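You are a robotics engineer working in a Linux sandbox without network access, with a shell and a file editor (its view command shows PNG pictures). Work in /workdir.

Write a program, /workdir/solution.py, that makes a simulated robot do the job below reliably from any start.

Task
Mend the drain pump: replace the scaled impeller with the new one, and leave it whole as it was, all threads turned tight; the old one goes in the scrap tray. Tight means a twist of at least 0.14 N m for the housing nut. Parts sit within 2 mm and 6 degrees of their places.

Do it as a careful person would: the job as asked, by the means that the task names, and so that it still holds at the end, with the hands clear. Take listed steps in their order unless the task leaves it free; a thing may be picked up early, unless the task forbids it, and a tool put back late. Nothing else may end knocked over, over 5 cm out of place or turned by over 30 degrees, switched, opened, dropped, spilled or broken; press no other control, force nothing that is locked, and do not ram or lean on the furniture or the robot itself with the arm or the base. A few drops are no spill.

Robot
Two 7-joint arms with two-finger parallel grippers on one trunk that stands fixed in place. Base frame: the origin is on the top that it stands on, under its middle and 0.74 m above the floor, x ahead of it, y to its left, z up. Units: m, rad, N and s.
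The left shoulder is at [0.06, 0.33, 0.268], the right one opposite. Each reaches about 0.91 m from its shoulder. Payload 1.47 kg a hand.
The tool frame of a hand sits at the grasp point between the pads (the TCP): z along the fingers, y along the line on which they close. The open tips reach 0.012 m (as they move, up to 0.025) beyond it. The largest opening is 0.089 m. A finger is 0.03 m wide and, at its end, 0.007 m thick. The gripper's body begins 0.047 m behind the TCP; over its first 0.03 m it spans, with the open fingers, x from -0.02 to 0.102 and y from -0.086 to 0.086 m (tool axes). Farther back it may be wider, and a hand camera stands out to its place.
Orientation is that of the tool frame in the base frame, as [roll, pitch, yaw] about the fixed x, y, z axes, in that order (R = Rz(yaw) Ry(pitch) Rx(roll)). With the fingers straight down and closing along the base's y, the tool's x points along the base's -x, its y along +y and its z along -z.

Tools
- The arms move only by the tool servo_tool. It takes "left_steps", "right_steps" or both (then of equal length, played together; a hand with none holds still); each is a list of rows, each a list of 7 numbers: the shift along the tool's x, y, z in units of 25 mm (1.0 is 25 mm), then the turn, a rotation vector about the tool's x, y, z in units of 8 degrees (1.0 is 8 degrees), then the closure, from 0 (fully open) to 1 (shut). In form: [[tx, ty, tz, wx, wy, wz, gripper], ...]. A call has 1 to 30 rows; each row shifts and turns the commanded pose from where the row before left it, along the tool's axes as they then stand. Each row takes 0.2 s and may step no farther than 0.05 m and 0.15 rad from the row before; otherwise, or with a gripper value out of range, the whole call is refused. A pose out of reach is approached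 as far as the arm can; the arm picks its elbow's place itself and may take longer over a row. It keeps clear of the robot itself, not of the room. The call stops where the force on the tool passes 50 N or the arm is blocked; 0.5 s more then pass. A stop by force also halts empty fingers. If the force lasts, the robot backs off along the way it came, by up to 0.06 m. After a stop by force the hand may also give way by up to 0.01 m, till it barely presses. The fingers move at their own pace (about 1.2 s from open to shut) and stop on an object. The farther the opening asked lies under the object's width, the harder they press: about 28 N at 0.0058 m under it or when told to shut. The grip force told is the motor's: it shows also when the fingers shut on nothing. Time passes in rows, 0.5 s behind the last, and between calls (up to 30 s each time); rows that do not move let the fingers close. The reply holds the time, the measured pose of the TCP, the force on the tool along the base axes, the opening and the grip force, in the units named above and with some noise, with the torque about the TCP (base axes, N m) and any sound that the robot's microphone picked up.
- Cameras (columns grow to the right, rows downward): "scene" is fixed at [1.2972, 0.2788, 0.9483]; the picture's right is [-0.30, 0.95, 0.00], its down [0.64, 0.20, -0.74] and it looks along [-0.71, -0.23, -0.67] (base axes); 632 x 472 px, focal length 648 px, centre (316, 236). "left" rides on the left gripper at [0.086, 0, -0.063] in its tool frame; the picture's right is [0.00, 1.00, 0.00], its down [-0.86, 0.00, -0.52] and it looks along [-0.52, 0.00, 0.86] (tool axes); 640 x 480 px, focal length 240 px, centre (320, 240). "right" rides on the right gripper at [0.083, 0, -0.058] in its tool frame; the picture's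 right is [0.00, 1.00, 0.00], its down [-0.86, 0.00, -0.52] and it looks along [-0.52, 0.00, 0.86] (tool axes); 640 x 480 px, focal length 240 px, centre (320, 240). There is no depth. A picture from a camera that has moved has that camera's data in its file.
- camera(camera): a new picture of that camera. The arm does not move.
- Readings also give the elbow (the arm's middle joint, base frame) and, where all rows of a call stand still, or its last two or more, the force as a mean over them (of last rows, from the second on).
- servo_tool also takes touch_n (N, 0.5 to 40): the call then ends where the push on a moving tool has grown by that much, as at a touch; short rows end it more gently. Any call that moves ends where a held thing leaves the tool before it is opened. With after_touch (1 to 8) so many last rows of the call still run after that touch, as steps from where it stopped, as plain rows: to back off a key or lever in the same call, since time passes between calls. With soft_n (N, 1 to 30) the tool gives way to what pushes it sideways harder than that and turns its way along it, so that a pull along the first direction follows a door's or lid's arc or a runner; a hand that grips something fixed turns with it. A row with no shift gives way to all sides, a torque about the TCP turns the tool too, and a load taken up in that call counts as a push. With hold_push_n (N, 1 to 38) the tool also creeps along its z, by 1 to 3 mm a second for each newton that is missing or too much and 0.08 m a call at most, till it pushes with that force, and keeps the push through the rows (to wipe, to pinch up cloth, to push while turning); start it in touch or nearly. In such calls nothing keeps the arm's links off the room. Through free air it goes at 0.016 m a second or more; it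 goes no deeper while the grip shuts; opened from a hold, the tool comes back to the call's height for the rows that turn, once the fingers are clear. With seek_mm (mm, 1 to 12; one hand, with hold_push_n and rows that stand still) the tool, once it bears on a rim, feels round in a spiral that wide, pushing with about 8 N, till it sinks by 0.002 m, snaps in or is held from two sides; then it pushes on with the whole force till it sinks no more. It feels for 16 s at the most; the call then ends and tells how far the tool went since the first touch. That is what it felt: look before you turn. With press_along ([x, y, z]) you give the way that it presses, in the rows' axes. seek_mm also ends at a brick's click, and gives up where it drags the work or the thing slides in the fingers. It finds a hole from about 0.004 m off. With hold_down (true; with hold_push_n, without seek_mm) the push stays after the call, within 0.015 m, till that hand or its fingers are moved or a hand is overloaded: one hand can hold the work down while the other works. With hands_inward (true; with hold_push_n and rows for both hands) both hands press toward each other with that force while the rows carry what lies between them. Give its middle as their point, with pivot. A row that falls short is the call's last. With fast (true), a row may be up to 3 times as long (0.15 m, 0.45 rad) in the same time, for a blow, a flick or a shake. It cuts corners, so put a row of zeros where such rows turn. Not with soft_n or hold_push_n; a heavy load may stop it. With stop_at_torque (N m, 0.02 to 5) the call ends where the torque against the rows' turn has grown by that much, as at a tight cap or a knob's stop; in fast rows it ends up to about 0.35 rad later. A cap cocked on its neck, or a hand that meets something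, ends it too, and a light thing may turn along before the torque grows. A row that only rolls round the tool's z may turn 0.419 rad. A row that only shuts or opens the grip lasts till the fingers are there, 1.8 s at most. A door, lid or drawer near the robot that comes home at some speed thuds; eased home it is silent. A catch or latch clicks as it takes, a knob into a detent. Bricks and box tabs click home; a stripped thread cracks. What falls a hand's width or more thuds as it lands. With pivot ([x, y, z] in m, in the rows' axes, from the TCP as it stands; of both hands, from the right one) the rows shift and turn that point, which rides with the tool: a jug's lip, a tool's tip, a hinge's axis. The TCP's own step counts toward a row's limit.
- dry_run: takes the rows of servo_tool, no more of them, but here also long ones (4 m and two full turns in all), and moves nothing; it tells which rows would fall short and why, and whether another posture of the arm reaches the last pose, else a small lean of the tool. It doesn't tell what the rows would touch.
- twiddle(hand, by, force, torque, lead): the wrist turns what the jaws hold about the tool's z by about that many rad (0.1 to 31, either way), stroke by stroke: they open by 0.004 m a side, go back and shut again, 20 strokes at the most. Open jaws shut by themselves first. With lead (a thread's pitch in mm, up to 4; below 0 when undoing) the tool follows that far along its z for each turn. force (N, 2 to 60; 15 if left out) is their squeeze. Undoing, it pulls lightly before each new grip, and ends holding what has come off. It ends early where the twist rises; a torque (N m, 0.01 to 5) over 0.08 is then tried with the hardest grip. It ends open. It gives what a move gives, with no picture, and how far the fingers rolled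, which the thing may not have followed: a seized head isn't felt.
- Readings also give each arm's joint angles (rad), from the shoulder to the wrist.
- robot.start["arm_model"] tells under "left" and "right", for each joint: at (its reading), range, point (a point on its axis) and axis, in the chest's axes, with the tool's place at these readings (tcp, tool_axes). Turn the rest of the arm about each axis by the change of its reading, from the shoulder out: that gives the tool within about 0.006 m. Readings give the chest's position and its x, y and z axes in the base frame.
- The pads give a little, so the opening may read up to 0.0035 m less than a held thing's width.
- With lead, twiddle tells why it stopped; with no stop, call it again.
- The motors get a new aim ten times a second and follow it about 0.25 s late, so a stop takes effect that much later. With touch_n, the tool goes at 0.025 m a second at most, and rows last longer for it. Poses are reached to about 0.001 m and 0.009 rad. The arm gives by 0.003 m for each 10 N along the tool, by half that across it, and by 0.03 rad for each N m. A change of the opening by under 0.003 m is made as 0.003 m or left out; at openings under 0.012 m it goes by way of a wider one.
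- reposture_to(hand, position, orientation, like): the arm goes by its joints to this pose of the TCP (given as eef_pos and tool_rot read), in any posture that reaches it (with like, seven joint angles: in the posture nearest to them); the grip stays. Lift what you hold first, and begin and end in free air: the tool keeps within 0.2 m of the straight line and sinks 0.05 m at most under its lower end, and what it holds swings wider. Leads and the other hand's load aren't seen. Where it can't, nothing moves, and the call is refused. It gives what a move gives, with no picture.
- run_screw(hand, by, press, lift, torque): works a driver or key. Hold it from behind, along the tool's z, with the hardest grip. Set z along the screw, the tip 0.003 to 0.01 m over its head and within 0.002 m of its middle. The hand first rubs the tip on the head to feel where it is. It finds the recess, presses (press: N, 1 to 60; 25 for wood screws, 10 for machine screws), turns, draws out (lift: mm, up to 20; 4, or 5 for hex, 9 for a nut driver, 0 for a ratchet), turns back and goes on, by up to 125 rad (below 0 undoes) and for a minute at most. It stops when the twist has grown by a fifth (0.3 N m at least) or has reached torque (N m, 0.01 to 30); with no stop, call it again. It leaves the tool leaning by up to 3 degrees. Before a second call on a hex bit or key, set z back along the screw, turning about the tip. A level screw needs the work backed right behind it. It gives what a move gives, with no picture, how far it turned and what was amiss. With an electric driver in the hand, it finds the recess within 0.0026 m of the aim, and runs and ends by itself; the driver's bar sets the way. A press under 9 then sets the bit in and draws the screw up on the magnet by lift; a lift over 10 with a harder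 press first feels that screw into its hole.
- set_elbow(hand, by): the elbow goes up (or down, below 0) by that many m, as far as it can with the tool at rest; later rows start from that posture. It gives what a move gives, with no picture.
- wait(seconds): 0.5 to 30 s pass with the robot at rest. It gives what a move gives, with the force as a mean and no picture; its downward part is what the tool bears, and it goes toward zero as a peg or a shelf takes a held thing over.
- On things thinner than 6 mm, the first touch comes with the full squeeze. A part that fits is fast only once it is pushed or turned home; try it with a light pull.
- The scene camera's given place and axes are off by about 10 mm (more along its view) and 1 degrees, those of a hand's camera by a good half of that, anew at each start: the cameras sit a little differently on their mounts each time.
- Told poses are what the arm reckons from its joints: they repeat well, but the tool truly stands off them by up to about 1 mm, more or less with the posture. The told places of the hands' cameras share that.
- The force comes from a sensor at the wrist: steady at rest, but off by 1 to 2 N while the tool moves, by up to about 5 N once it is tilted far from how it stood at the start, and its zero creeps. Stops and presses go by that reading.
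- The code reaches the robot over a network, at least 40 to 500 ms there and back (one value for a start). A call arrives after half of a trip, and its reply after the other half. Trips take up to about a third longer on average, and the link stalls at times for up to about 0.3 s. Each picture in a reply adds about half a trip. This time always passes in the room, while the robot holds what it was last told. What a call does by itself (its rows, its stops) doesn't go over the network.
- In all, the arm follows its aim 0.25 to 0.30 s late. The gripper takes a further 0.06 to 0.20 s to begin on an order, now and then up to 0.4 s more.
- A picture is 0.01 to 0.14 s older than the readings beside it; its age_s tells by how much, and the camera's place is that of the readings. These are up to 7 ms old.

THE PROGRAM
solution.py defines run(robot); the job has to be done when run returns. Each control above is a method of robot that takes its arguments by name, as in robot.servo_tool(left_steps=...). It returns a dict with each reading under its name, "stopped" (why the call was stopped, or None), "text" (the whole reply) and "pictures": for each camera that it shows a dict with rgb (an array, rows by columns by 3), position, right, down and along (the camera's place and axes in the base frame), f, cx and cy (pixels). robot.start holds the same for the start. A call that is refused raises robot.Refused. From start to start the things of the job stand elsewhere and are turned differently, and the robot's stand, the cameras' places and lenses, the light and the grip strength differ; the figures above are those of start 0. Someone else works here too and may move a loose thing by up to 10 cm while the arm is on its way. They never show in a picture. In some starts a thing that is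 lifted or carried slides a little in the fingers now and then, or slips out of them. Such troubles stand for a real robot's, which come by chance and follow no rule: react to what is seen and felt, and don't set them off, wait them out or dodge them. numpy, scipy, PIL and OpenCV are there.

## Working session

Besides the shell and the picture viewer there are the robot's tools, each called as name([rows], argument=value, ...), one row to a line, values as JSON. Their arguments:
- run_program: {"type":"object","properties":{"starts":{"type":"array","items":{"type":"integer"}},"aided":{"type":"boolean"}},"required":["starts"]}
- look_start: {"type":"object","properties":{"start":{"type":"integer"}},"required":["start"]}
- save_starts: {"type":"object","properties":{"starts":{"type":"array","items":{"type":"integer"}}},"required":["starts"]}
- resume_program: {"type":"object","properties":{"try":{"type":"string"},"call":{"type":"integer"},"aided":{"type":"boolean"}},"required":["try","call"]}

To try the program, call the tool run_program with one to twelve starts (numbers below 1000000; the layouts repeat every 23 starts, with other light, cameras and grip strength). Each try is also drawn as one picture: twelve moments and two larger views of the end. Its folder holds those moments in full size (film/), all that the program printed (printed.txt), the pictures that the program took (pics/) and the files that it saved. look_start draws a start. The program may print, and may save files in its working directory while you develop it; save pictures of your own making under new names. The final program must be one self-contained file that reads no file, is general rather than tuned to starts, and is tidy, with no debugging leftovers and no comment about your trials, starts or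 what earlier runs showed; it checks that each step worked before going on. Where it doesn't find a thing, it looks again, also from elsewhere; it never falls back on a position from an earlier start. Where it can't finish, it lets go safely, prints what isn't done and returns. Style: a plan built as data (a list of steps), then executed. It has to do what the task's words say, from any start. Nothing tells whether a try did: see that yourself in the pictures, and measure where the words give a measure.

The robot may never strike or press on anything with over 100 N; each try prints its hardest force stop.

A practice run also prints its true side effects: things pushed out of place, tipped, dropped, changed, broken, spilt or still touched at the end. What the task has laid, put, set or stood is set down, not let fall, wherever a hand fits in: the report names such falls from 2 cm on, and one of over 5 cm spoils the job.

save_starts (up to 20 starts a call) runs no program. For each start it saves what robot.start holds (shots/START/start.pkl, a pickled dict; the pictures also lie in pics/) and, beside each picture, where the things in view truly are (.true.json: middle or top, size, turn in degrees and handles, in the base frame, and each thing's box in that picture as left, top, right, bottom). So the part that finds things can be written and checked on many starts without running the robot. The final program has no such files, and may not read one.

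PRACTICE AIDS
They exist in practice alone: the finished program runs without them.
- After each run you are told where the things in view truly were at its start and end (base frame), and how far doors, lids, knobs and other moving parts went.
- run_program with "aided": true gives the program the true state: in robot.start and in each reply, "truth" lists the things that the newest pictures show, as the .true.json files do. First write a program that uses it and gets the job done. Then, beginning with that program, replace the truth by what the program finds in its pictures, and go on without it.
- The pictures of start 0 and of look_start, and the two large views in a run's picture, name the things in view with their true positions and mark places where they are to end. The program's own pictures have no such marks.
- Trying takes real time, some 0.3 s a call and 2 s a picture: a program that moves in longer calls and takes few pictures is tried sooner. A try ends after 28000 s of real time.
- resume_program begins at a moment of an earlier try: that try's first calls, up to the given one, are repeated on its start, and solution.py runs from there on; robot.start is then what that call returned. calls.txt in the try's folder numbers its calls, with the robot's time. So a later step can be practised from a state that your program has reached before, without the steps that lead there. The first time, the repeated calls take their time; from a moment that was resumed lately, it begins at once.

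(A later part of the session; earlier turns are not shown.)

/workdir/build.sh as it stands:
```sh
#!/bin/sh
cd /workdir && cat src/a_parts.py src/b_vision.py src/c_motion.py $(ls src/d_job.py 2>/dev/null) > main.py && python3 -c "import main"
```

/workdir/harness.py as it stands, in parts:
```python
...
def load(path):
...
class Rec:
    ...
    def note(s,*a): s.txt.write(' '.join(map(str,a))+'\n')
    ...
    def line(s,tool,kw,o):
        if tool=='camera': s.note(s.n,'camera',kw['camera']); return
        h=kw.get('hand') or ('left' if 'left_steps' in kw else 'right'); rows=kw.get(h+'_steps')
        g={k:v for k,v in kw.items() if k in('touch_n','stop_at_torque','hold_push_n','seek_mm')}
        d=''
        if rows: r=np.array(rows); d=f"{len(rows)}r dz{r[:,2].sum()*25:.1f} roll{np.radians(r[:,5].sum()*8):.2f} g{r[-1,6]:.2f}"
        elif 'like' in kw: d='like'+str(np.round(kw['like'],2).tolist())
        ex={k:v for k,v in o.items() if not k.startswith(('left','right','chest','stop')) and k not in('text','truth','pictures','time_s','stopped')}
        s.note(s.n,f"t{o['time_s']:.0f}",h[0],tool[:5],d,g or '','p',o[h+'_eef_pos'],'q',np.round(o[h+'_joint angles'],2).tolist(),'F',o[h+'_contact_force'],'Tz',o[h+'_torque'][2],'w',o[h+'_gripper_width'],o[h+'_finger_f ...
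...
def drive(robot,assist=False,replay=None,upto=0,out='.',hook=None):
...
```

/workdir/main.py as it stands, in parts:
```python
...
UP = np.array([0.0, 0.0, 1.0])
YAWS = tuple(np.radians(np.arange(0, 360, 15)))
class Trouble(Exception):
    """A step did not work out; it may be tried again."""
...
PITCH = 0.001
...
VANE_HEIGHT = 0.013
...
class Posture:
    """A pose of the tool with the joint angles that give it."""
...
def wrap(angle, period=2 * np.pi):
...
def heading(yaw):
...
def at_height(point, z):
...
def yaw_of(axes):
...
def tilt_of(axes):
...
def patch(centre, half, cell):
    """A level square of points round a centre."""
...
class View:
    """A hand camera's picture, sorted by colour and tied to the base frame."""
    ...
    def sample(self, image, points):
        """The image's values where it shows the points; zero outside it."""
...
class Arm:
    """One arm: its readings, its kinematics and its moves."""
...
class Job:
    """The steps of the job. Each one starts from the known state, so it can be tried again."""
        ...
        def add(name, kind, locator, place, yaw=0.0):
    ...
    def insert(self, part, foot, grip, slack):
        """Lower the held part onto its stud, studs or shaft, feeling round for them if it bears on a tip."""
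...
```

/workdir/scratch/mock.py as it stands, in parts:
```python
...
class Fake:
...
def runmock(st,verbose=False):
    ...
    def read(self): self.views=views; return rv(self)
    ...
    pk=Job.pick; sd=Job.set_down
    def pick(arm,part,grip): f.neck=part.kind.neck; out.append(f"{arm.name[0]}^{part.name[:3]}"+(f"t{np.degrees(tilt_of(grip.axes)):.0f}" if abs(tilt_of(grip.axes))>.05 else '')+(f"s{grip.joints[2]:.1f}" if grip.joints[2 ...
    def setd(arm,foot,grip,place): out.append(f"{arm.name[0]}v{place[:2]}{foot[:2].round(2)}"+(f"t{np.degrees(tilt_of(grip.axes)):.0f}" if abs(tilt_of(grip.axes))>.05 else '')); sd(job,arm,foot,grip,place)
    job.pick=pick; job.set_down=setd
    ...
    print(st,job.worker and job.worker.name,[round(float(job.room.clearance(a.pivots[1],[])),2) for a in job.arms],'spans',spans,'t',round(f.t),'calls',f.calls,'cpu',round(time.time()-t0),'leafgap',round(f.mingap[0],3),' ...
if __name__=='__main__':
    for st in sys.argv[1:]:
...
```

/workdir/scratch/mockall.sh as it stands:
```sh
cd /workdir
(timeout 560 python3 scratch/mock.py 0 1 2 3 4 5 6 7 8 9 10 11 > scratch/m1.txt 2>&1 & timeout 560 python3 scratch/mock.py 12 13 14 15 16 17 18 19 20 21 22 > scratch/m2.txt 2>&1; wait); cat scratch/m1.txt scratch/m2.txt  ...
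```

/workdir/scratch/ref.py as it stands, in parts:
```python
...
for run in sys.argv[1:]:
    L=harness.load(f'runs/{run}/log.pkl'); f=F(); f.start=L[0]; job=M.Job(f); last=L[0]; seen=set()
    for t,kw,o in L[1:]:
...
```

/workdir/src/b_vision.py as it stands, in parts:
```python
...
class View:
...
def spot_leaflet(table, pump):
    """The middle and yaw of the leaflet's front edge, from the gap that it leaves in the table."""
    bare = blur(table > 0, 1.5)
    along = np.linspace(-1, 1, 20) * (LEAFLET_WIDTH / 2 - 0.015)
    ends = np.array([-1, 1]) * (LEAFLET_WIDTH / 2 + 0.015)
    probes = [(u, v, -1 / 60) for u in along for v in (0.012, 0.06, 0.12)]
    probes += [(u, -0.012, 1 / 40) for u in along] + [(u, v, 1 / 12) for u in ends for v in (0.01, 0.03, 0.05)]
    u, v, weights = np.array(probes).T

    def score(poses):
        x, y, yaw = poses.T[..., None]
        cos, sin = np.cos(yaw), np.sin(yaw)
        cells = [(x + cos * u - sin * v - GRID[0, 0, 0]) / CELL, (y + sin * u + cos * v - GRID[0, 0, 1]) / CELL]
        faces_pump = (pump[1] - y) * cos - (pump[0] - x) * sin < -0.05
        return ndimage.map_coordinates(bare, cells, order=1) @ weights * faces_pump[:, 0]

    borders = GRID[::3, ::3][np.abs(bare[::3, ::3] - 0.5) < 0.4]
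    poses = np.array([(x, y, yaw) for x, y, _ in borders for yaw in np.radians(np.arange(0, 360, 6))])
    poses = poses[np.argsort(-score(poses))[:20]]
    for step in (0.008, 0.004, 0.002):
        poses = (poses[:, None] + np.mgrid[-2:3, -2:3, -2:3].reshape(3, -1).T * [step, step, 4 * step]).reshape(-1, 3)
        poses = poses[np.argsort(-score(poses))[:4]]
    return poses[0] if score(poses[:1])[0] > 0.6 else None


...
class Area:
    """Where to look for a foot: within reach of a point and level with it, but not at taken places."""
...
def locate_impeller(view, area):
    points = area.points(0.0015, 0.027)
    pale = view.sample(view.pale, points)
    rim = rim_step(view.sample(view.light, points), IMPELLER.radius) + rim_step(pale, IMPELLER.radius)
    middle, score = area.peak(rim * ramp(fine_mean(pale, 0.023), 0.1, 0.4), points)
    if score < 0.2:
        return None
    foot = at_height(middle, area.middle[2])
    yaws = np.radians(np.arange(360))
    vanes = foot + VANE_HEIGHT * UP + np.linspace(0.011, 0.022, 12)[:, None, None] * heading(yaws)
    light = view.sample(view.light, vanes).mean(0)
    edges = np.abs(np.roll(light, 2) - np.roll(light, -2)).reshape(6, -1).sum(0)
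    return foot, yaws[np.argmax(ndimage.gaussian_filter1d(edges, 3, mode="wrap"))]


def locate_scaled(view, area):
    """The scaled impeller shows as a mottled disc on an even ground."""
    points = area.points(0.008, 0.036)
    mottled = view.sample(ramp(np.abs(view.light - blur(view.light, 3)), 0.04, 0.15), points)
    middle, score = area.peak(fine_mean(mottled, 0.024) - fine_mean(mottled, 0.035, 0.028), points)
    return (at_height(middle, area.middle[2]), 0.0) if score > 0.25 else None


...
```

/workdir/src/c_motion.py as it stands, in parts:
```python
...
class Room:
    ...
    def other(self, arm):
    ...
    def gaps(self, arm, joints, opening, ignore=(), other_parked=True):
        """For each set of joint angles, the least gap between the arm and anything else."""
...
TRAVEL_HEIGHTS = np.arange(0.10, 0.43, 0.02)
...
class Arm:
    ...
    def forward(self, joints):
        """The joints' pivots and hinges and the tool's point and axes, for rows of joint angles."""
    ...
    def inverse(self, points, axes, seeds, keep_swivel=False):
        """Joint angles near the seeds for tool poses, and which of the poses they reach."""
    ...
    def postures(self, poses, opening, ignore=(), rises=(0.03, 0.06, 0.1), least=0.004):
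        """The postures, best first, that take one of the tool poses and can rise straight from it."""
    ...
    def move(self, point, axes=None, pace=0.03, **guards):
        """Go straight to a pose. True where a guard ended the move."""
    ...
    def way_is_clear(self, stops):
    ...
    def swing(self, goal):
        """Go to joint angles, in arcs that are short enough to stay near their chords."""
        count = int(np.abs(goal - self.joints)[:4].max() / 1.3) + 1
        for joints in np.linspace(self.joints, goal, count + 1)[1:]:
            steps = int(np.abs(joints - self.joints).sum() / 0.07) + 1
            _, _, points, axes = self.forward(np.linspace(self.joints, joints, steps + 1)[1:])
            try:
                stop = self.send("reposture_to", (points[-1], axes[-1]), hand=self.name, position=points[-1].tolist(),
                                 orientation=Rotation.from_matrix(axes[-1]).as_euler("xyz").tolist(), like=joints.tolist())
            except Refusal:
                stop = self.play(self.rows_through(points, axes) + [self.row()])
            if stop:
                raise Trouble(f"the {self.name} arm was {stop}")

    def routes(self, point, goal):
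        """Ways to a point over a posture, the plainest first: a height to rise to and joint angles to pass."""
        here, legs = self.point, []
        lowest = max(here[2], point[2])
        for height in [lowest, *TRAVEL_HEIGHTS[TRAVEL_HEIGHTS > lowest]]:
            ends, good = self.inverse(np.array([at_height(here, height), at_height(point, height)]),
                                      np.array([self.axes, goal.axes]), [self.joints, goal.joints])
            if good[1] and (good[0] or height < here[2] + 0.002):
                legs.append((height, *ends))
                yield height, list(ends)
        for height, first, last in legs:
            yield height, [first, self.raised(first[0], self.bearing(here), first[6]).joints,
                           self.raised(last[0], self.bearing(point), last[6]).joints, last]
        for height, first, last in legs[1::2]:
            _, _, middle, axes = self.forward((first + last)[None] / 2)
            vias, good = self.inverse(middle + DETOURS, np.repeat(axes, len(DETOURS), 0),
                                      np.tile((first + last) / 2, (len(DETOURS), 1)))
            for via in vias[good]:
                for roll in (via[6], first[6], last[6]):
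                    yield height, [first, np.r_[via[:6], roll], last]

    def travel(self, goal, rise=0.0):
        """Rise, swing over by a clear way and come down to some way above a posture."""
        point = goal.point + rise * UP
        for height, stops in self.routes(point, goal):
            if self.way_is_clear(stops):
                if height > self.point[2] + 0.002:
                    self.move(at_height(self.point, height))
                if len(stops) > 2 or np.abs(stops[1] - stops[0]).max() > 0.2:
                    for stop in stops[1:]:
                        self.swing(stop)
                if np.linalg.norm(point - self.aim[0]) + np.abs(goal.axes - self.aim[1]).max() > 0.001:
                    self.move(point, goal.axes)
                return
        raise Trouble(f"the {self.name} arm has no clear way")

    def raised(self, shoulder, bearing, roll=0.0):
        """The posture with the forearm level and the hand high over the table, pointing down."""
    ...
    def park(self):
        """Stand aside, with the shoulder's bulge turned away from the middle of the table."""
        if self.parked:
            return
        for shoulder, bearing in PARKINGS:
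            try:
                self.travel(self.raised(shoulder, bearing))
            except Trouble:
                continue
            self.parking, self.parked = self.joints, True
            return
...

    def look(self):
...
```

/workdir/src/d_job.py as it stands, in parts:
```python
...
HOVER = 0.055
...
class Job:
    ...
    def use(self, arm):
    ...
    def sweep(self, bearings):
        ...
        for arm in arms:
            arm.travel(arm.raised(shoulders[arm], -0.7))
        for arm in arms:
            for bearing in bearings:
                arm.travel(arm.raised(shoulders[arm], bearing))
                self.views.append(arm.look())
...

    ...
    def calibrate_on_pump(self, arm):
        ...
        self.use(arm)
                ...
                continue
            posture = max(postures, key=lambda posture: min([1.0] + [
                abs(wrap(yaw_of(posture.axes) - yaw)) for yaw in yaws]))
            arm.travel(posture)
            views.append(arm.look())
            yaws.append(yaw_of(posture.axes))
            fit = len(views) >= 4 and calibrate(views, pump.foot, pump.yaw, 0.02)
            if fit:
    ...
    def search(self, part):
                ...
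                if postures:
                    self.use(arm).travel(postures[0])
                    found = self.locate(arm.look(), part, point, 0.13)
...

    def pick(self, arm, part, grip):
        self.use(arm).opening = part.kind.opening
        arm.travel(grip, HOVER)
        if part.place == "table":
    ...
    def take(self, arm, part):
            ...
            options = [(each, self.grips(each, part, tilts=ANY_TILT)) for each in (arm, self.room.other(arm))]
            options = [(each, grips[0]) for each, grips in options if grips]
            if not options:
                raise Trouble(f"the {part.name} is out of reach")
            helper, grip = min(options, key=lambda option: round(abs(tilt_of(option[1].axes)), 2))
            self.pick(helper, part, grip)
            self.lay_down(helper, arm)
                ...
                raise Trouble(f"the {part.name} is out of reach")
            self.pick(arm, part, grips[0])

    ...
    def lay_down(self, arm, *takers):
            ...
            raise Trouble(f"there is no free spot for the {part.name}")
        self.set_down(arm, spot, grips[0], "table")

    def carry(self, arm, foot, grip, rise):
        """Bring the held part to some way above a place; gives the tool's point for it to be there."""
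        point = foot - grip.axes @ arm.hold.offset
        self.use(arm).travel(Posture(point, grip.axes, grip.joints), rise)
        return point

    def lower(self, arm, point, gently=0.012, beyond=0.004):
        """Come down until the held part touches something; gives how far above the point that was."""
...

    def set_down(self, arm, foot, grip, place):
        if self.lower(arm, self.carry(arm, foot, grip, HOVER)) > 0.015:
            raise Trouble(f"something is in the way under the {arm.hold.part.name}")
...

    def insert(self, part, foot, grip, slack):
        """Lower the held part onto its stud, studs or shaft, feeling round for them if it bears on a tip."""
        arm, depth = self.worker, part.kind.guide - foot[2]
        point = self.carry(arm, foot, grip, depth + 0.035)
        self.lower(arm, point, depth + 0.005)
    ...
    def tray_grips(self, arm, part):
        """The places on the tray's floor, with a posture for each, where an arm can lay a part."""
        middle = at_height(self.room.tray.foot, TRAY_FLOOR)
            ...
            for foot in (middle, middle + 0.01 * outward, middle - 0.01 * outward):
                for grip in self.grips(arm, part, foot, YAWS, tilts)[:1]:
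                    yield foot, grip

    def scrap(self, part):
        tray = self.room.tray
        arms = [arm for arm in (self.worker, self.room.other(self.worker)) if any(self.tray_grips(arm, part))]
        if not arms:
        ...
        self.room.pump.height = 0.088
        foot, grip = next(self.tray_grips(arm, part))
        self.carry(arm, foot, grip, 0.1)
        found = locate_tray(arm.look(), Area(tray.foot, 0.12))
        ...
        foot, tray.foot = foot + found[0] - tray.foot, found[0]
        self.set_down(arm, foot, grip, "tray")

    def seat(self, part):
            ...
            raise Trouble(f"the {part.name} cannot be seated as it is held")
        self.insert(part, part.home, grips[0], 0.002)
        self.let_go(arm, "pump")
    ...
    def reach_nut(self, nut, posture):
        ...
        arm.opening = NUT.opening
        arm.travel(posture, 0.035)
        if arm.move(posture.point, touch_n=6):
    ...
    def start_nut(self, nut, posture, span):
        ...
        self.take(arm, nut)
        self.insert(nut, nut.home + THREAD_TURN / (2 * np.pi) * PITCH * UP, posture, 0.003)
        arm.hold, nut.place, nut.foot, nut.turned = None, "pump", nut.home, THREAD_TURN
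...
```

```bash
cd /workdir; for r in 020_start0 020_start8; do grep -a -E "roll-?[24]\.[48]|repos|##" runs/$r/log.txt | sed -n '38,130p' | sed -E 's/.*(repos|servo).* q \[([^,]*),([^,]*),([^,]*),.*/\1\2\3\4/; s/servo//; s/repos/R/' | tr '\n' '|' | cut -c1-2200; echo; done
```

```text
0.38 -0.19 0.32|0.87 -0.18 -0.17|0.41 -0.18 0.3|0.9 -0.18 -0.2|0.38 -0.18 0.32|0.86 -0.18 -0.16|0.42 -0.18 0.29|0.91 -0.18 -0.21|0.38 -0.19 0.33|0.86 -0.18 -0.16|0.41 -0.19 0.3|0.9 -0.18 -0.2|0.44 -0.18 0.27|## lay the first nut aside|R0.87 0.23 0.05|## unscrew the second nut|R0.7 0.01 -0.09|0.56 0.08 0.05|0.69 0.08 -0.07|0.44 0.08 0.18|0.58 0.07 0.03|0.35 0.08 0.26|0.52 0.07 0.1|0.3 0.07 0.32|0.47 0.07 0.14|0.26 0.08 0.35|0.46 0.08 0.15|0.24 0.08 0.38|0.44 0.08 0.18|0.42 0.07 0.19|0.21 0.08 0.4|0.41 0.07 0.21|## lay the second nut aside|R0.5 0.27 0.04|## unscrew the third nut|R0.72 -0.0 0.1|0.6 0.06 0.22|0.71 0.06 0.11|0.5 0.06 0.32|0.63 0.06 0.19|0.44 0.06 0.38|0.58 0.06 0.24|0.4 0.06 0.43|0.55 0.05 0.28|0.37 0.06 0.45|0.55 0.06 0.27|0.36 0.07 0.46|0.53 0.06 0.29|0.35 0.07 0.48|0.52 0.06 0.3|0.34 0.06 0.48|0.52 0.06 0.3|## lay the third nut aside|R0.42 0.29 0.01|## lift the housing off and lay it aside|R0.68 -0.12 0.03|R1.02 -0.08 0.09|## put the scaled impeller in the scrap tray|R0.78 -0.09 -0.06|R0.78 0.05 -0.56|## set the new impeller on the shaft|R1.18 0.32 -0.02|R0.67 -0.08 0.04|R0.78 0.29 0.04|##   the new impeller slid in the fingers|R0.67 -0.09 0.04|R0.78 0.29 0.04|##   the new impeller slid in the fingers|R0.66 -0.08 0.05|R0.78 0.28 0.03|##   the new impeller slid in the fingers|R0.67 -0.09 0.05|R0.78 0.29 0.04|##   the new impeller slid in the fingers|R0.67 -0.09 0.05|R0.78 0.28 0.03|##   the new impeller slid in the fingers|R0.67 -0.09 0.04|## set the housing on the studs|R0.82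 -0.03 0.28|R0.6 -0.13 0.1|## screw the first nut on tight|R0.9 0.24 0.02|R0.69 -0.3 0.02|0.89 -0.19 -0.18|0.42 -0.19 0.29|0.9 -0.17 -0.2|0.38 -0.18 0.32|0.87 -0.17 -0.17|0.44 -0.17 0.27|0.83 -0.17 -0.13|0.4 -0.17 0.3|0.89 -0.17 -0.19|

1.53 0.22 -0.22|0.98 0.23 0.35|1.51 0.22 -0.19|1.02 0.23 0.3|1.53 0.22 -0.22|0.99 0.22 0.34|1.51 0.22 -0.19|1.03 0.23 0.3|1.48 0.22 -0.17|1.0 0.23 0.33|1.0 0.23 0.34|1.5 0.22 -0.19|1.02 0.23 0.31|1.48 0.22 -0.17|1.0 0.23 0.33|## lay the first nut aside|R0.87 0.05 0.17|## unscrew the second nut|R1.05 -0.02 0.42|1.1 0.06 0.37|0.87 0.06 0.6|1.01 0.06 0.46|0.78 0.06 0.68|0.95 0.06 0.52|0.73 0.07 0.74|0.7 0.07 0.77|0.88 0.05 0.58|0.63 0.08 0.84|0.87 0.07 0.59|0.62 0.08 0.84|0.86 0.06 0.6|0.62 0.08 0.84|0.86 0.06 0.61|0.62 0.07 0.84|## lay the second nut aside|R0.84 -0.17 0.08|## unscrew the third nut|R1.44 0.26 0.04|1.27 0.32 0.22|1.54 0.31 -0.07|1.24 0.32 0.25|1.56 0.31 -0.09|1.27 0.32 0.22|1.54 0.31 -0.07|1.25 0.32 0.25|1.57 0.31 -0.09|1.27 0.32 0.22|1.54 0.31 -0.07|1.25 0.32 0.25|1.58 0.31 -0.1|1.23 0.33 0.27|1.55 0.32 -0.07|1.26 0.32 0.24|1.59 0.31 -0.11|1.24 0.32 0.26|1.27 0.32 0.23|1.59 0.31 -0.12|1.25 0.32 0.25|1.58 0.31 -0.1|1.27 0.32 0.23|1.54 0.31 -0.06|1.24 0.32 0.26|1.52 0.31 -0.04|1.22 0.32 0.27|1.5 0.31 -0.02|1.2 0.32 0.3|1.2 0.32 0.3|## lay the third nut aside|R0.77 -0.22 0.01|## lift the housing off and lay it aside|R1.36 0.1 0.06|R1.16 0.39 0.01|## put the scaled impeller in the scrap tray|R1.37 0.12 0.06|R0.96 -0.69 0.02|## set the new impeller on the shaft|R1.11 -0.44 -0.85|R1.36 -0.27 -1.74|R1.33 0.0 -2.43|R0.29 -0.23 -1.64|R-0.77 -0.43 -0.83|R-1.8 -0.65 -0.04|R-0.85 -0.48 -0.02|R0.11 -0.29 -0.01|R0.99 -0.08 0.07|R1.1 -0.08 -0.78|R1.33 -0.07 -1.69|R1.09 -0.01 -2.18|R1.16 -0.1 -1.14|R1.13 -0.24 0.03|R1.34 0.12 0.09|R1.18 -0.12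 -0.02|##   the new impeller slid in the fingers|
```

```bash
cd /workdir; cat > scratch/dbg.py <<'EOF'
import sys; sys.path.insert(0,'/workdir/scratch'); sys.path.insert(0,'/workdir')
import mock, main as M, numpy as np
tv=M.Arm.travel
def travel(self,goal,rise=0.0):
    try: return tv(self,goal,rise)
    except M.Trouble:
        print('here',self.point,self.joints,'goal',goal.point,goal.joints,'other',self.room.other(self).joints)
        for h,stops in list(self.routes(goal.point+rise*M.UP,goal))[:30]:
            path=np.vstack([np.linspace(a,b,16) for a,b in zip(stops,stops[1:])]); g=self.room.gaps(self,path,self.opening,other_parked=False); z=self.forward(path)[2][:,2]
            print(round(h,2),len(stops),g.min().round(3),g.argmin(),g[0].round(3),g[-1].round(3),z.min().round(3),stops[-1])
        sys.exit()
M.Arm.travel=travel
mock.runmock(int(sys.argv[1]))
EOF
OMP_NUM_THREADS=1 python3 scratch/dbg.py 10
```

```text
here [ 0.354 -0.783  0.37 ] [ 1.95  -0.25  -2.9    1.327 -0.059  1.571 -0.   ] goal [0.476 0.136 0.04 ] [ 0.842  0.742  0.     1.529 -0.     0.87   0.057] other [ 1.95  -0.25  -2.9    1.327 -0.059  1.571  0.   ]
```

```bash
cd /workdir; python3 - <<'EOF'
p='src/c_motion.py'; s=open(p).read()
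def rep(a,b):
    global s
    assert s.count(a)==1,(s.count(a),a)
    s=s.replace(a,b)
a=s.index('    def routes(self'); b=s.index('        for height, first, last in legs:\n')
s=s[:a]+'''    def column(self, point, axes, seed):
        """The heights that the tool reaches from a point straight up, each with its joint angles."""
        heights = np.r_[point[2], TRAVEL_HEIGHTS[TRAVEL_HEIGHTS > point[2] + 0.01]]
        joints, good = self.inverse(np.array([at_height(point, height) for height in heights]),
                                    np.tile(axes, (len(heights), 1, 1)), np.tile(seed, (len(heights), 1)))
        count = max(1, int(np.cumprod(good).sum()))
        return list(zip(heights[:count], joints[:count]))

    def routes(self, point, goal):
        """Ways to a point over a posture, the plainest first: a height to rise to and joint angles to pass."""
        here, legs = self.point, []
        columns = self.column(here, self.axes, self.joints), self.column(point, goal.axes, goal.joints)
        for level in sorted({height for column in columns for height, _ in column}):
            (height, first), (_, last) = ([column[0], *(stop for stop in column if stop[0] <= level)][-1]
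                                          for column in columns)
            legs.append((height, first, last))
            yield height, [first, last]
'''+s[b:]
rep('''    def travel(self, goal, rise=0.0):
        """Rise, swing over by a clear way and come down to some way above a posture."""
        point = goal.point + rise * UP
        for height, stops in self.routes(point, goal):
            if self.way_is_clear(stops):
                if height > self.point[2] + 0.002:
                    self.move(at_height(self.point, height))
                if len(stops) > 2 or np.abs(stops[1] - stops[0]).max() > 0.2:
                    for stop in stops[1:]:
                        self.swing(stop)
                if np.linalg.norm(point - self.aim[0]) + np.abs(goal.axes - self.aim[1]).max() > 0.001:
                    self.move(point, goal.axes)
                return
        raise Trouble(f"the {self.name} arm has no clear way")
''','''    def travel(self, goals, rise=0.0):
        """Rise, swing over and come down to some way above the first posture that has a clear way; gives it."""
        for goal in goals[:5]:
            point = goal.point + rise * UP
            for height, stops in self.routes(point, goal):
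                if self.way_is_clear(stops):
                    if height > self.point[2] + 0.002:
                        self.move(at_height(self.aim[0], height))
                    for stop in stops[1:]:
                        self.swing(stop)
                    if np.linalg.norm(point - self.aim[0]) + np.abs(goal.axes - self.aim[1]).max() > 0.001:
                        self.move(point, goal.axes)
                    return goal
        raise Trouble(f"the {self.name} arm has no clear way")
''')
rep('''        count = int(np.abs(goal - self.joints)[:4].max() / 1.3) + 1
''','''        count = int(np.ceil((np.abs(goal - self.joints)[:4].max() + 0.001) / 1.3))
        if np.abs(goal - self.joints).max() < 0.01:
            return
''')
rep("self.travel(self.raised(shoulder, bearing))","self.travel([self.raised(shoulder, bearing)])")
s=s.replace('''        count = int(np.ceil((np.abs(goal - self.joints)[:4].max() + 0.001) / 1.3))
        if np.abs(goal - self.joints).max() < 0.01:
            return
''','''        if np.abs(goal - self.joints).max() < 0.01:
            return
        count = int(np.abs(goal - self.joints)[:4].max() / 1.3) + 1
''')
open(p,'w').write(s)

p='src/d_job.py'; s=open(p).read()
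s=s.replace("arm.travel(arm.raised(shoulders[arm], -0.7))","arm.travel([arm.raised(shoulders[arm], -0.7)])")
rep("arm.travel(arm.raised(shoulders[arm], bearing))","arm.travel([arm.raised(shoulders[arm], bearing)])")
rep('''            posture = max(postures, key=lambda posture: min([1.0] + [
                abs(wrap(yaw_of(posture.axes) - yaw)) for yaw in yaws]))
            arm.travel(posture)
            views.append(arm.look())
            yaws.append(yaw_of(posture.axes))''','''            postures.sort(key=lambda posture: -min([1.0] + [abs(wrap(yaw_of(posture.axes) - yaw)) for yaw in yaws]))
            yaws.append(yaw_of(arm.travel(postures).axes))
            views.append(arm.look())''')
rep("self.use(arm).travel(postures[0])","self.use(arm).travel(postures)")
rep('''    def pick(self, arm, part, grip):
        self.use(arm).opening = part.kind.opening
        arm.travel(grip, HOVER)''','''    def pick(self, arm, part, grips):
        self.use(arm).opening = part.kind.opening
        grip = arm.travel(grips, HOVER)''')
rep('''            options = [(each, grips[0]) for each, grips in options if grips]
            if not options:
                raise Trouble(f"the {part.name} is out of reach")
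            helper, grip = min(options, key=lambda option: round(abs(tilt_of(option[1].axes)), 2))
            self.pick(helper, part, grip)''','''            options = [(each, grips) for each, grips in options if grips]
            if not options:
                raise Trouble(f"the {part.name} is out of reach")
            helper, grips = min(options, key=lambda option: round(abs(tilt_of(option[1][0].axes)), 2))
            self.pick(helper, part, grips)''')
rep("self.pick(arm, part, grips[0])","self.pick(arm, part, grips)")
rep('''self.set_down(arm, spot, grips[0], "table")''','''self.set_down(arm, spot, grips, "table")''')
rep('''    def carry(self, arm, foot, grip, rise):
        """Bring the held part to some way above a place; gives the tool's point for it to be there."""
        point = foot - grip.axes @ arm.hold.offset
        self.use(arm).travel(Posture(point, grip.axes, grip.joints), rise)
        return point
''','''    def carry(self, arm, foot, grips, rise):
        """Bring the held part to some way above a place; gives the tool's point for it to be there."""
        goals = [Posture(foot - grip.axes @ arm.hold.offset, grip.axes, grip.joints) for grip in grips]
        return self.use(arm).travel(goals, rise).point
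''')
rep('''    def set_down(self, arm, foot, grip, place):
        if self.lower(arm, self.carry(arm, foot, grip, HOVER)) > 0.015:''','''    def set_down(self, arm, foot, grips, place):
        if self.lower(arm, self.carry(arm, foot, grips, HOVER)) > 0.015:''')
rep("def insert(self, part, foot, grip, slack):","def insert(self, part, foot, grips, slack):")
rep("point = self.carry(arm, foot, grip, depth + 0.035)","point = self.carry(arm, foot, grips, depth + 0.02)")
rep('''        """The places on the tray's floor, with a posture for each, where an arm can lay a part."""''','''        """A place on the tray's floor where an arm can lay a part, with the postures for it, or None."""''')
rep('''                for grip in self.grips(arm, part, foot, YAWS, tilts)[:1]:
                    yield foot, grip
''','''                grips = self.grips(arm, part, foot, YAWS, tilts)
                if grips:
                    return foot, grips
        return None
''')
rep("if any(self.tray_grips(arm, part))]","if self.tray_grips(arm, part)]")
rep('''        foot, grip = next(self.tray_grips(arm, part))
        self.carry(arm, foot, grip, 0.1)''','''        foot, grips = self.tray_grips(arm, part)
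        self.carry(arm, foot, grips, 0.1)''')
rep('''self.set_down(arm, foot, grip, "tray")''','''self.set_down(arm, foot, grips, "tray")''')
rep("self.insert(part, part.home, grips[0], 0.002)","self.insert(part, part.home, grips, 0.002)")
rep("arm.travel(posture, 0.035)","arm.travel([posture], 0.035)")
rep("* PITCH * UP, posture, 0.003)","* PITCH * UP, [posture], 0.003)")
open(p,'w').write(s)
p='scratch/mock.py'; s=open(p).read()
rep("def pick(arm,part,grip): f.neck","def pick(arm,part,grips): grip=grips[0]; f.neck")
rep("pk(job,arm,part,grip)","pk(job,arm,part,grips)")
rep("def setd(arm,foot,grip,place): ","def setd(arm,foot,grips,place): grip=grips[0]; ")
rep("sd(job,arm,foot,grip,place)","sd(job,arm,foot,grips,place)")
open(p,'w').write(s)
EOF
./build.sh; sed -i 's/cut -c6-330/cut -c6-${1:-330}/' scratch/mockall.sh; sh scratch/mockall.sh 90
```

```text
 1 0 right [0.11, 0.32] spans [2.4, 2.4, 2.4] t 794 calls 305 cpu 8 leafgap 0.044 rvt
 1 1 right [0.2, 0.32] spans [0.6, 1.8, 2.4] t 1039 calls 466 cpu 9 leafgap 0.03 rvta
 1 2 right [0.11, 0.32] spans [2.4, 2.4, 2.4] t 786 calls 300 cpu 8 leafgap 0.045 rvt
 1 3 right [0.27, 0.28] spans [2.4, 0.4, 2.4] t 1187 calls 555 cpu 11 leafgap 0.03 rv
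 1 4 left [0.29, 0.26] spans [2.4, 2.4, 1.1] t 948 calls 383 cpu 11 leafgap 0.03 lvta
 1 5 right [0.21, 0.32] spans [2.4, 0.4, 2.4] t 1173 calls 551 cpu 11 leafgap 0.024 r
 1 6 right [0.22, 0.32] spans [2.4, 2.4, 2.4] t 847 calls 324 cpu 8 leafgap 0.051 rvt
 1 7 right [0.12, 0.32] spans [2.4, 2.4, 2.4] t 797 calls 307 cpu 9 leafgap 0.027 rvt
 1 8 right [0.32, 0.32] spans [2.4, 2.4, 1.3] t 904 calls 361 cpu 8 leafgap 0.029 rvt
 1 9 right [0.25, 0.32] spans [2.4, 2.4, 2.4] t 847 calls 320 cpu 8 leafgap 0.123 rvt
 1 10 right [0.1, 0.32] spans [2.4, 2.4, 2.4] t 848 calls 326 cpu 8 leafgap 0.018 rvt
 1 11 right [0.22, 0.32] spans [2.4, 2.4, 2.4] t 843 calls 322 cpu 8 leafgap 0.098 rv
 1 12 left [0.31, 0.25] spans [2.4, 2.4, 2.4] t 797 calls 304 cpu 8 leafgap 0.101 lvt
 1 13 left [0.32, 0.32] spans [2.4, 0.5, 2.4] t 1036 calls 472 cpu 9 leafgap 0.027 lv
 1 14 left [0.31, 0.26] spans [2.4, 2.4, 2.4] t 791 calls 300 cpu 8 leafgap 0.033 lvt
 1 15 left [0.32, 0.32] spans [2.4, 0.5, 2.4] t 1120 calls 504 cpu 10 leafgap 0.02 lv
 1 16 left [0.31, 0.26] spans [2.4, 2.4, 2.4] t 839 calls 320 cpu 8 leafgap 0.121 lvt
 1 17 left [0.32, 0.24] spans [2.4, 2.4, 2.4] t 785 calls 298 cpu 8 leafgap 0.107 lvt
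 1 18 left [0.32, 0.28] spans [2.4, 2.4, 2.4] t 835 calls 318 cpu 8 leafgap 0.107 lvt
 1 19 left [0.32, 0.3] spans [2.4, 2.4, 2.4] t 789 calls 300 cpu 8 leafgap 0.13 lvta[
 1 20 right [0.25, 0.28] spans [2.4, 2.4, 2.4] t 791 calls 301 cpu 8 leafgap 0.125 rv
 1 21 left [0.32, 0.32] spans [2.4, 0.5, 2.4] t 1030 calls 467 cpu 8 leafgap 0.032 lv
 1 22 right [0.11, 0.32] spans [2.4, 2.4, 2.4] t 813 calls 309 cpu 8 leafgap 0.008 rv
```

```bash
cd /workdir; cat > scratch/locv.py <<'EOF'
"""rectified crops of the pictures behind Job.locate calls: locv.py out name reach height half run..."""
import sys; sys.path.insert(0,'/workdir')
import harness, numpy as np, main as M, cv2
def cases(runs,name,reach=None,place=None):
    for run in runs:
        locs=[l for l in harness.load(f'runs/{run}/locs.pkl') if name in l['name'] and (reach is None or l['reach']==reach) and (place is None or l['place']==place)]
        if not locs: continue
        L=harness.load(f'runs/{run}/log.pkl')
        for l in locs:
            k=l['k']
            while L[k][0]!='camera': k-=1
            l['pic']=list(L[k][2]['pictures'].values())[0]; l['run']=run
            yield l
if __name__=='__main__':
    out,name,reach,h,half=sys.argv[1],sys.argv[2],float(sys.argv[3]),float(sys.argv[4]),float(sys.argv[5]); T=[]
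    for l in cases(sys.argv[6:],name,reach):
        v=M.View(l['pic'],l['mount']); c=(l['true'] or l['found'])[0]
        im=v.sample(v.rgb,M.patch(c+h*M.UP,half,half/150))[:300,:300]; T.append(np.clip(im*min(3,200/np.percentile(im,98)),0,255).astype(np.uint8))
    T=T[:16]; T+=[T[0]*0]*(-len(T)%4)
    cv2.imwrite(out,np.vstack([np.hstack(T[i:i+4]) for i in range(0,len(T),4)])[:,:,::-1])
EOF
python3 scratch/locv.py scratch/c.png "new imp" 0.015 0.013 0.035 020_start0 020_start8 020_start16
```

```text
(no output)
```

View /workdir/scratch/c.png

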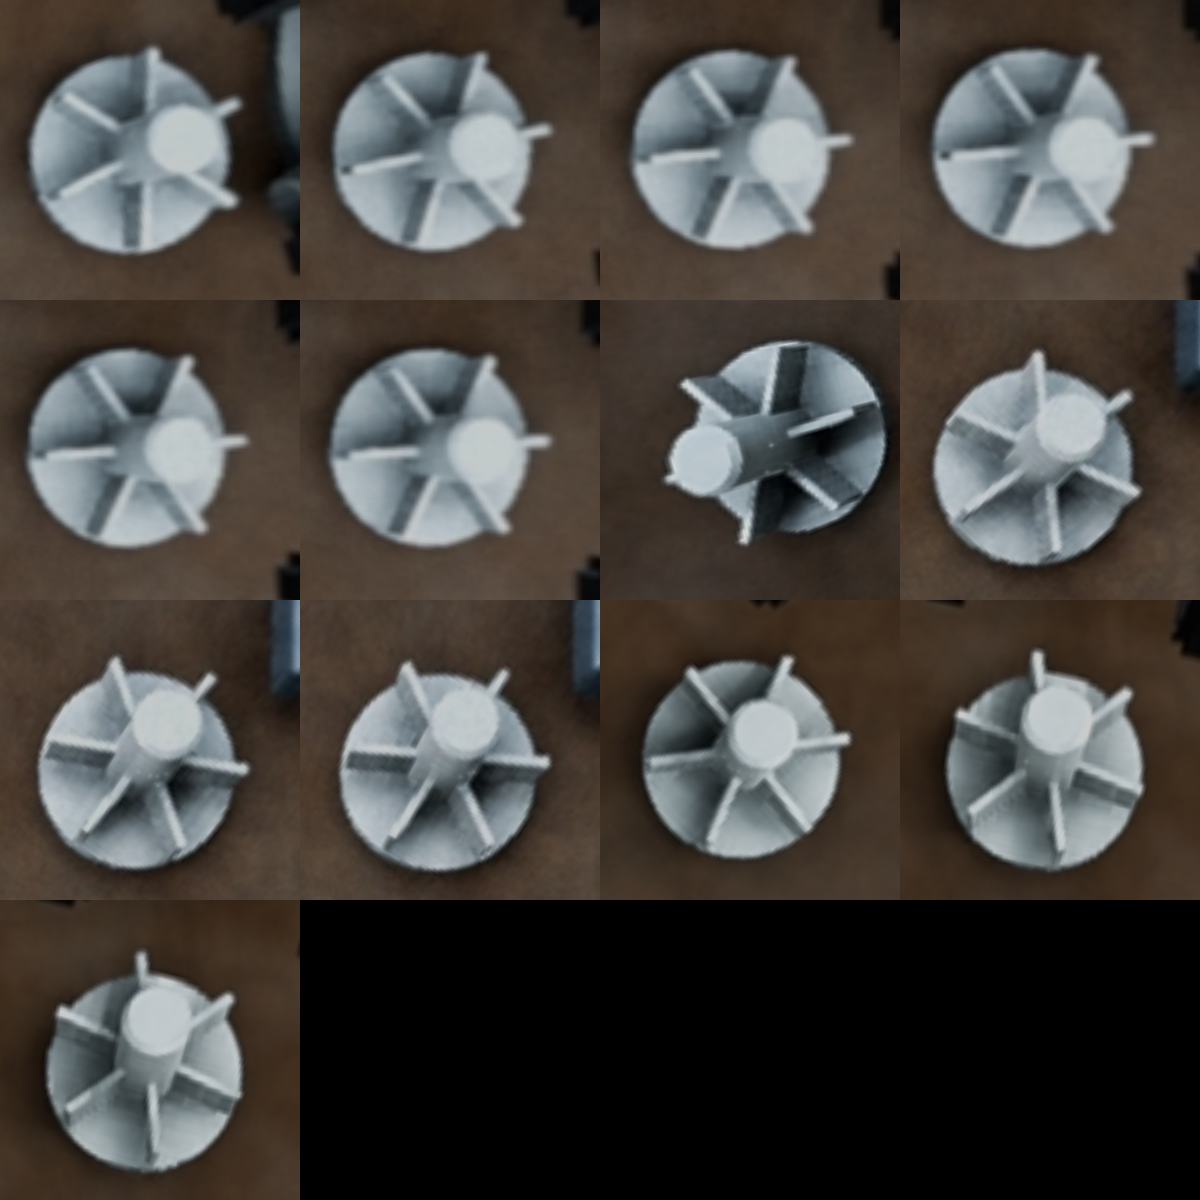

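```bash
cd /workdir; python3 - <<'EOF'
p='src/b_vision.py'; s=open(p).read()
a=s.index('    foot = at_height(middle, area.middle[2])\n    yaws = np.radians(np.arange(360))'); b=s.index('def locate_scaled')
s=s[:a]+'''    pose = np.array([middle[0], middle[1], 0.0])
    for steps in (np.mgrid[0:1, 0:1, 0:60], np.mgrid[-8:9, -8:9, -4:5]):
        poses = pose + steps.reshape(3, -1).T * [0.0002, 0.0002, np.radians(1)]
        pose = poses[np.argmax(vane_score(view, poses, area.middle[2]))]
    return at_height(pose, area.middle[2]), pose[2]


def vane_score(view, poses, level):
    """How well the tops of the six vanes show as bright lines, for rows of x, y and yaw."""
    yaws = poses[:, 2:] + np.repeat(np.arange(6) * np.pi / 3, 8)
    middles = np.c_[poses[:, :2], np.full(len(poses), level + VANE_HEIGHT)]
    tops = middles[:, None] + np.tile(np.linspace(0.011, 0.023, 8), 6)[:, None] * heading(yaws)
    left, top, right = (view.sample(view.light, tops + aside * heading(yaws + np.pi / 2)) for aside in (-0.002, 0, 0.002))
    return np.clip(top - np.maximum(left, right), -0.1, 0.2).mean(1)


'''+s[b:]
open(p,'w').write(s)
EOF
./build.sh; cat > scratch/loct.py <<'EOF'
"""re-run a locator on recorded cases: loct.py name reach run..."""
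import sys; sys.path.insert(0,'/workdir'); sys.path.insert(0,'/workdir/scratch')
import numpy as np, main as M, locv
name,reach=sys.argv[1],float(sys.argv[2]); f={'new':M.locate_impeller,'nut':M.locate_nut,'housing':M.locate_housing}[name]; per={'new':np.pi/3,'housing':2*np.pi}.get(name)
E=[]
for l in locv.cases(sys.argv[3:],name,reach):
    if l['true'] is None: continue
    v=M.View(l['pic'],l['mount']); r=f(v,M.Area(l['foot'],reach,[],l['yaw'])); t=l['true']
    e=None if r is None else (*((r[0]-t[0])[:2]*1e3).round(1).tolist(),round(float(np.degrees(M.wrap(r[1]-t[1],per))),1) if per else 0)
    print(l['run'][4:],e,end=' | '); E+=[e] if e else []
print('\nrms',np.sqrt((np.array(E)**2).mean(0)))
EOF
python3 scratch/loct.py new 0.015 020_start0 020_start8
```

```text
start0 (0.0, 0.2, 1.0) | start0 (0.2, 0.8, -0.0) | start0 (0.4, 0.6, 1.0) | start0 (-0.1, 0.7, 0.0) | start0 (0.2, -0.4, 1.0) | start0 (-0.1, 0.4, 1.0) | start8 (-1.2, 1.6, 0.0) | start8 (0.0, -0.7, -0.0) | start8 (0.2, -0.6, -0.0) | start8 (0.4, -0.6, -1.0) | 
rms [0.4359 0.7497 0.7071]
```

```bash
cd /workdir; python3 - <<'EOF'
p='src/b_vision.py'; s=open(p).read()
a='''    poses = poses[np.argsort(-score(poses))[:20]]
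'''
assert a in s
s=s.replace(a,'''    poses = poses[np.argsort(-np.concatenate([score(some) for some in np.array_split(poses, 20)]))[:20]]
''')
open(p,'w').write(s)
p='harness.py'; s=open(p).read()
s=s.replace("'hold_push_n','seek_mm')}","'hold_push_n','seek_mm')}\n        if 'seek_mm' in kw: s.note('  SEEK',[l for l in o['text'].split('\\n') if not l.startswith(('left_','right_','chest','time'))])")
s+='''
def offsets(M,r):
    """aim beside the stud or shaft at each part's first try"""
    ins=M.Job.insert; done=set(); rng=np.random.default_rng()
    def i2(self,part,foot,grips,slack):
        if part.name not in done:
            done.add(part.name); d=rng.uniform(0.0015,0.0035)*M.heading(rng.uniform(0,7)); foot=foot+d; r.note('  OFFSET',(d*1e3).round(1))
        return ins(self,part,foot,grips,slack)
    M.Job.insert=i2
'''
open(p,'w').write(s)
EOF
./build.sh; cat > solution.py <<'EOF'
import os; os.environ['OMP_NUM_THREADS']='1'
import sys; sys.path.insert(0,'/workdir')
import harness
def run(robot): harness.drive(robot,assist=True,hook=harness.offsets)
EOF
(while true; do free -m | sed -n 2p; sleep 20; done > /tmp/mem.txt &) 
```

```text
(no output)
```

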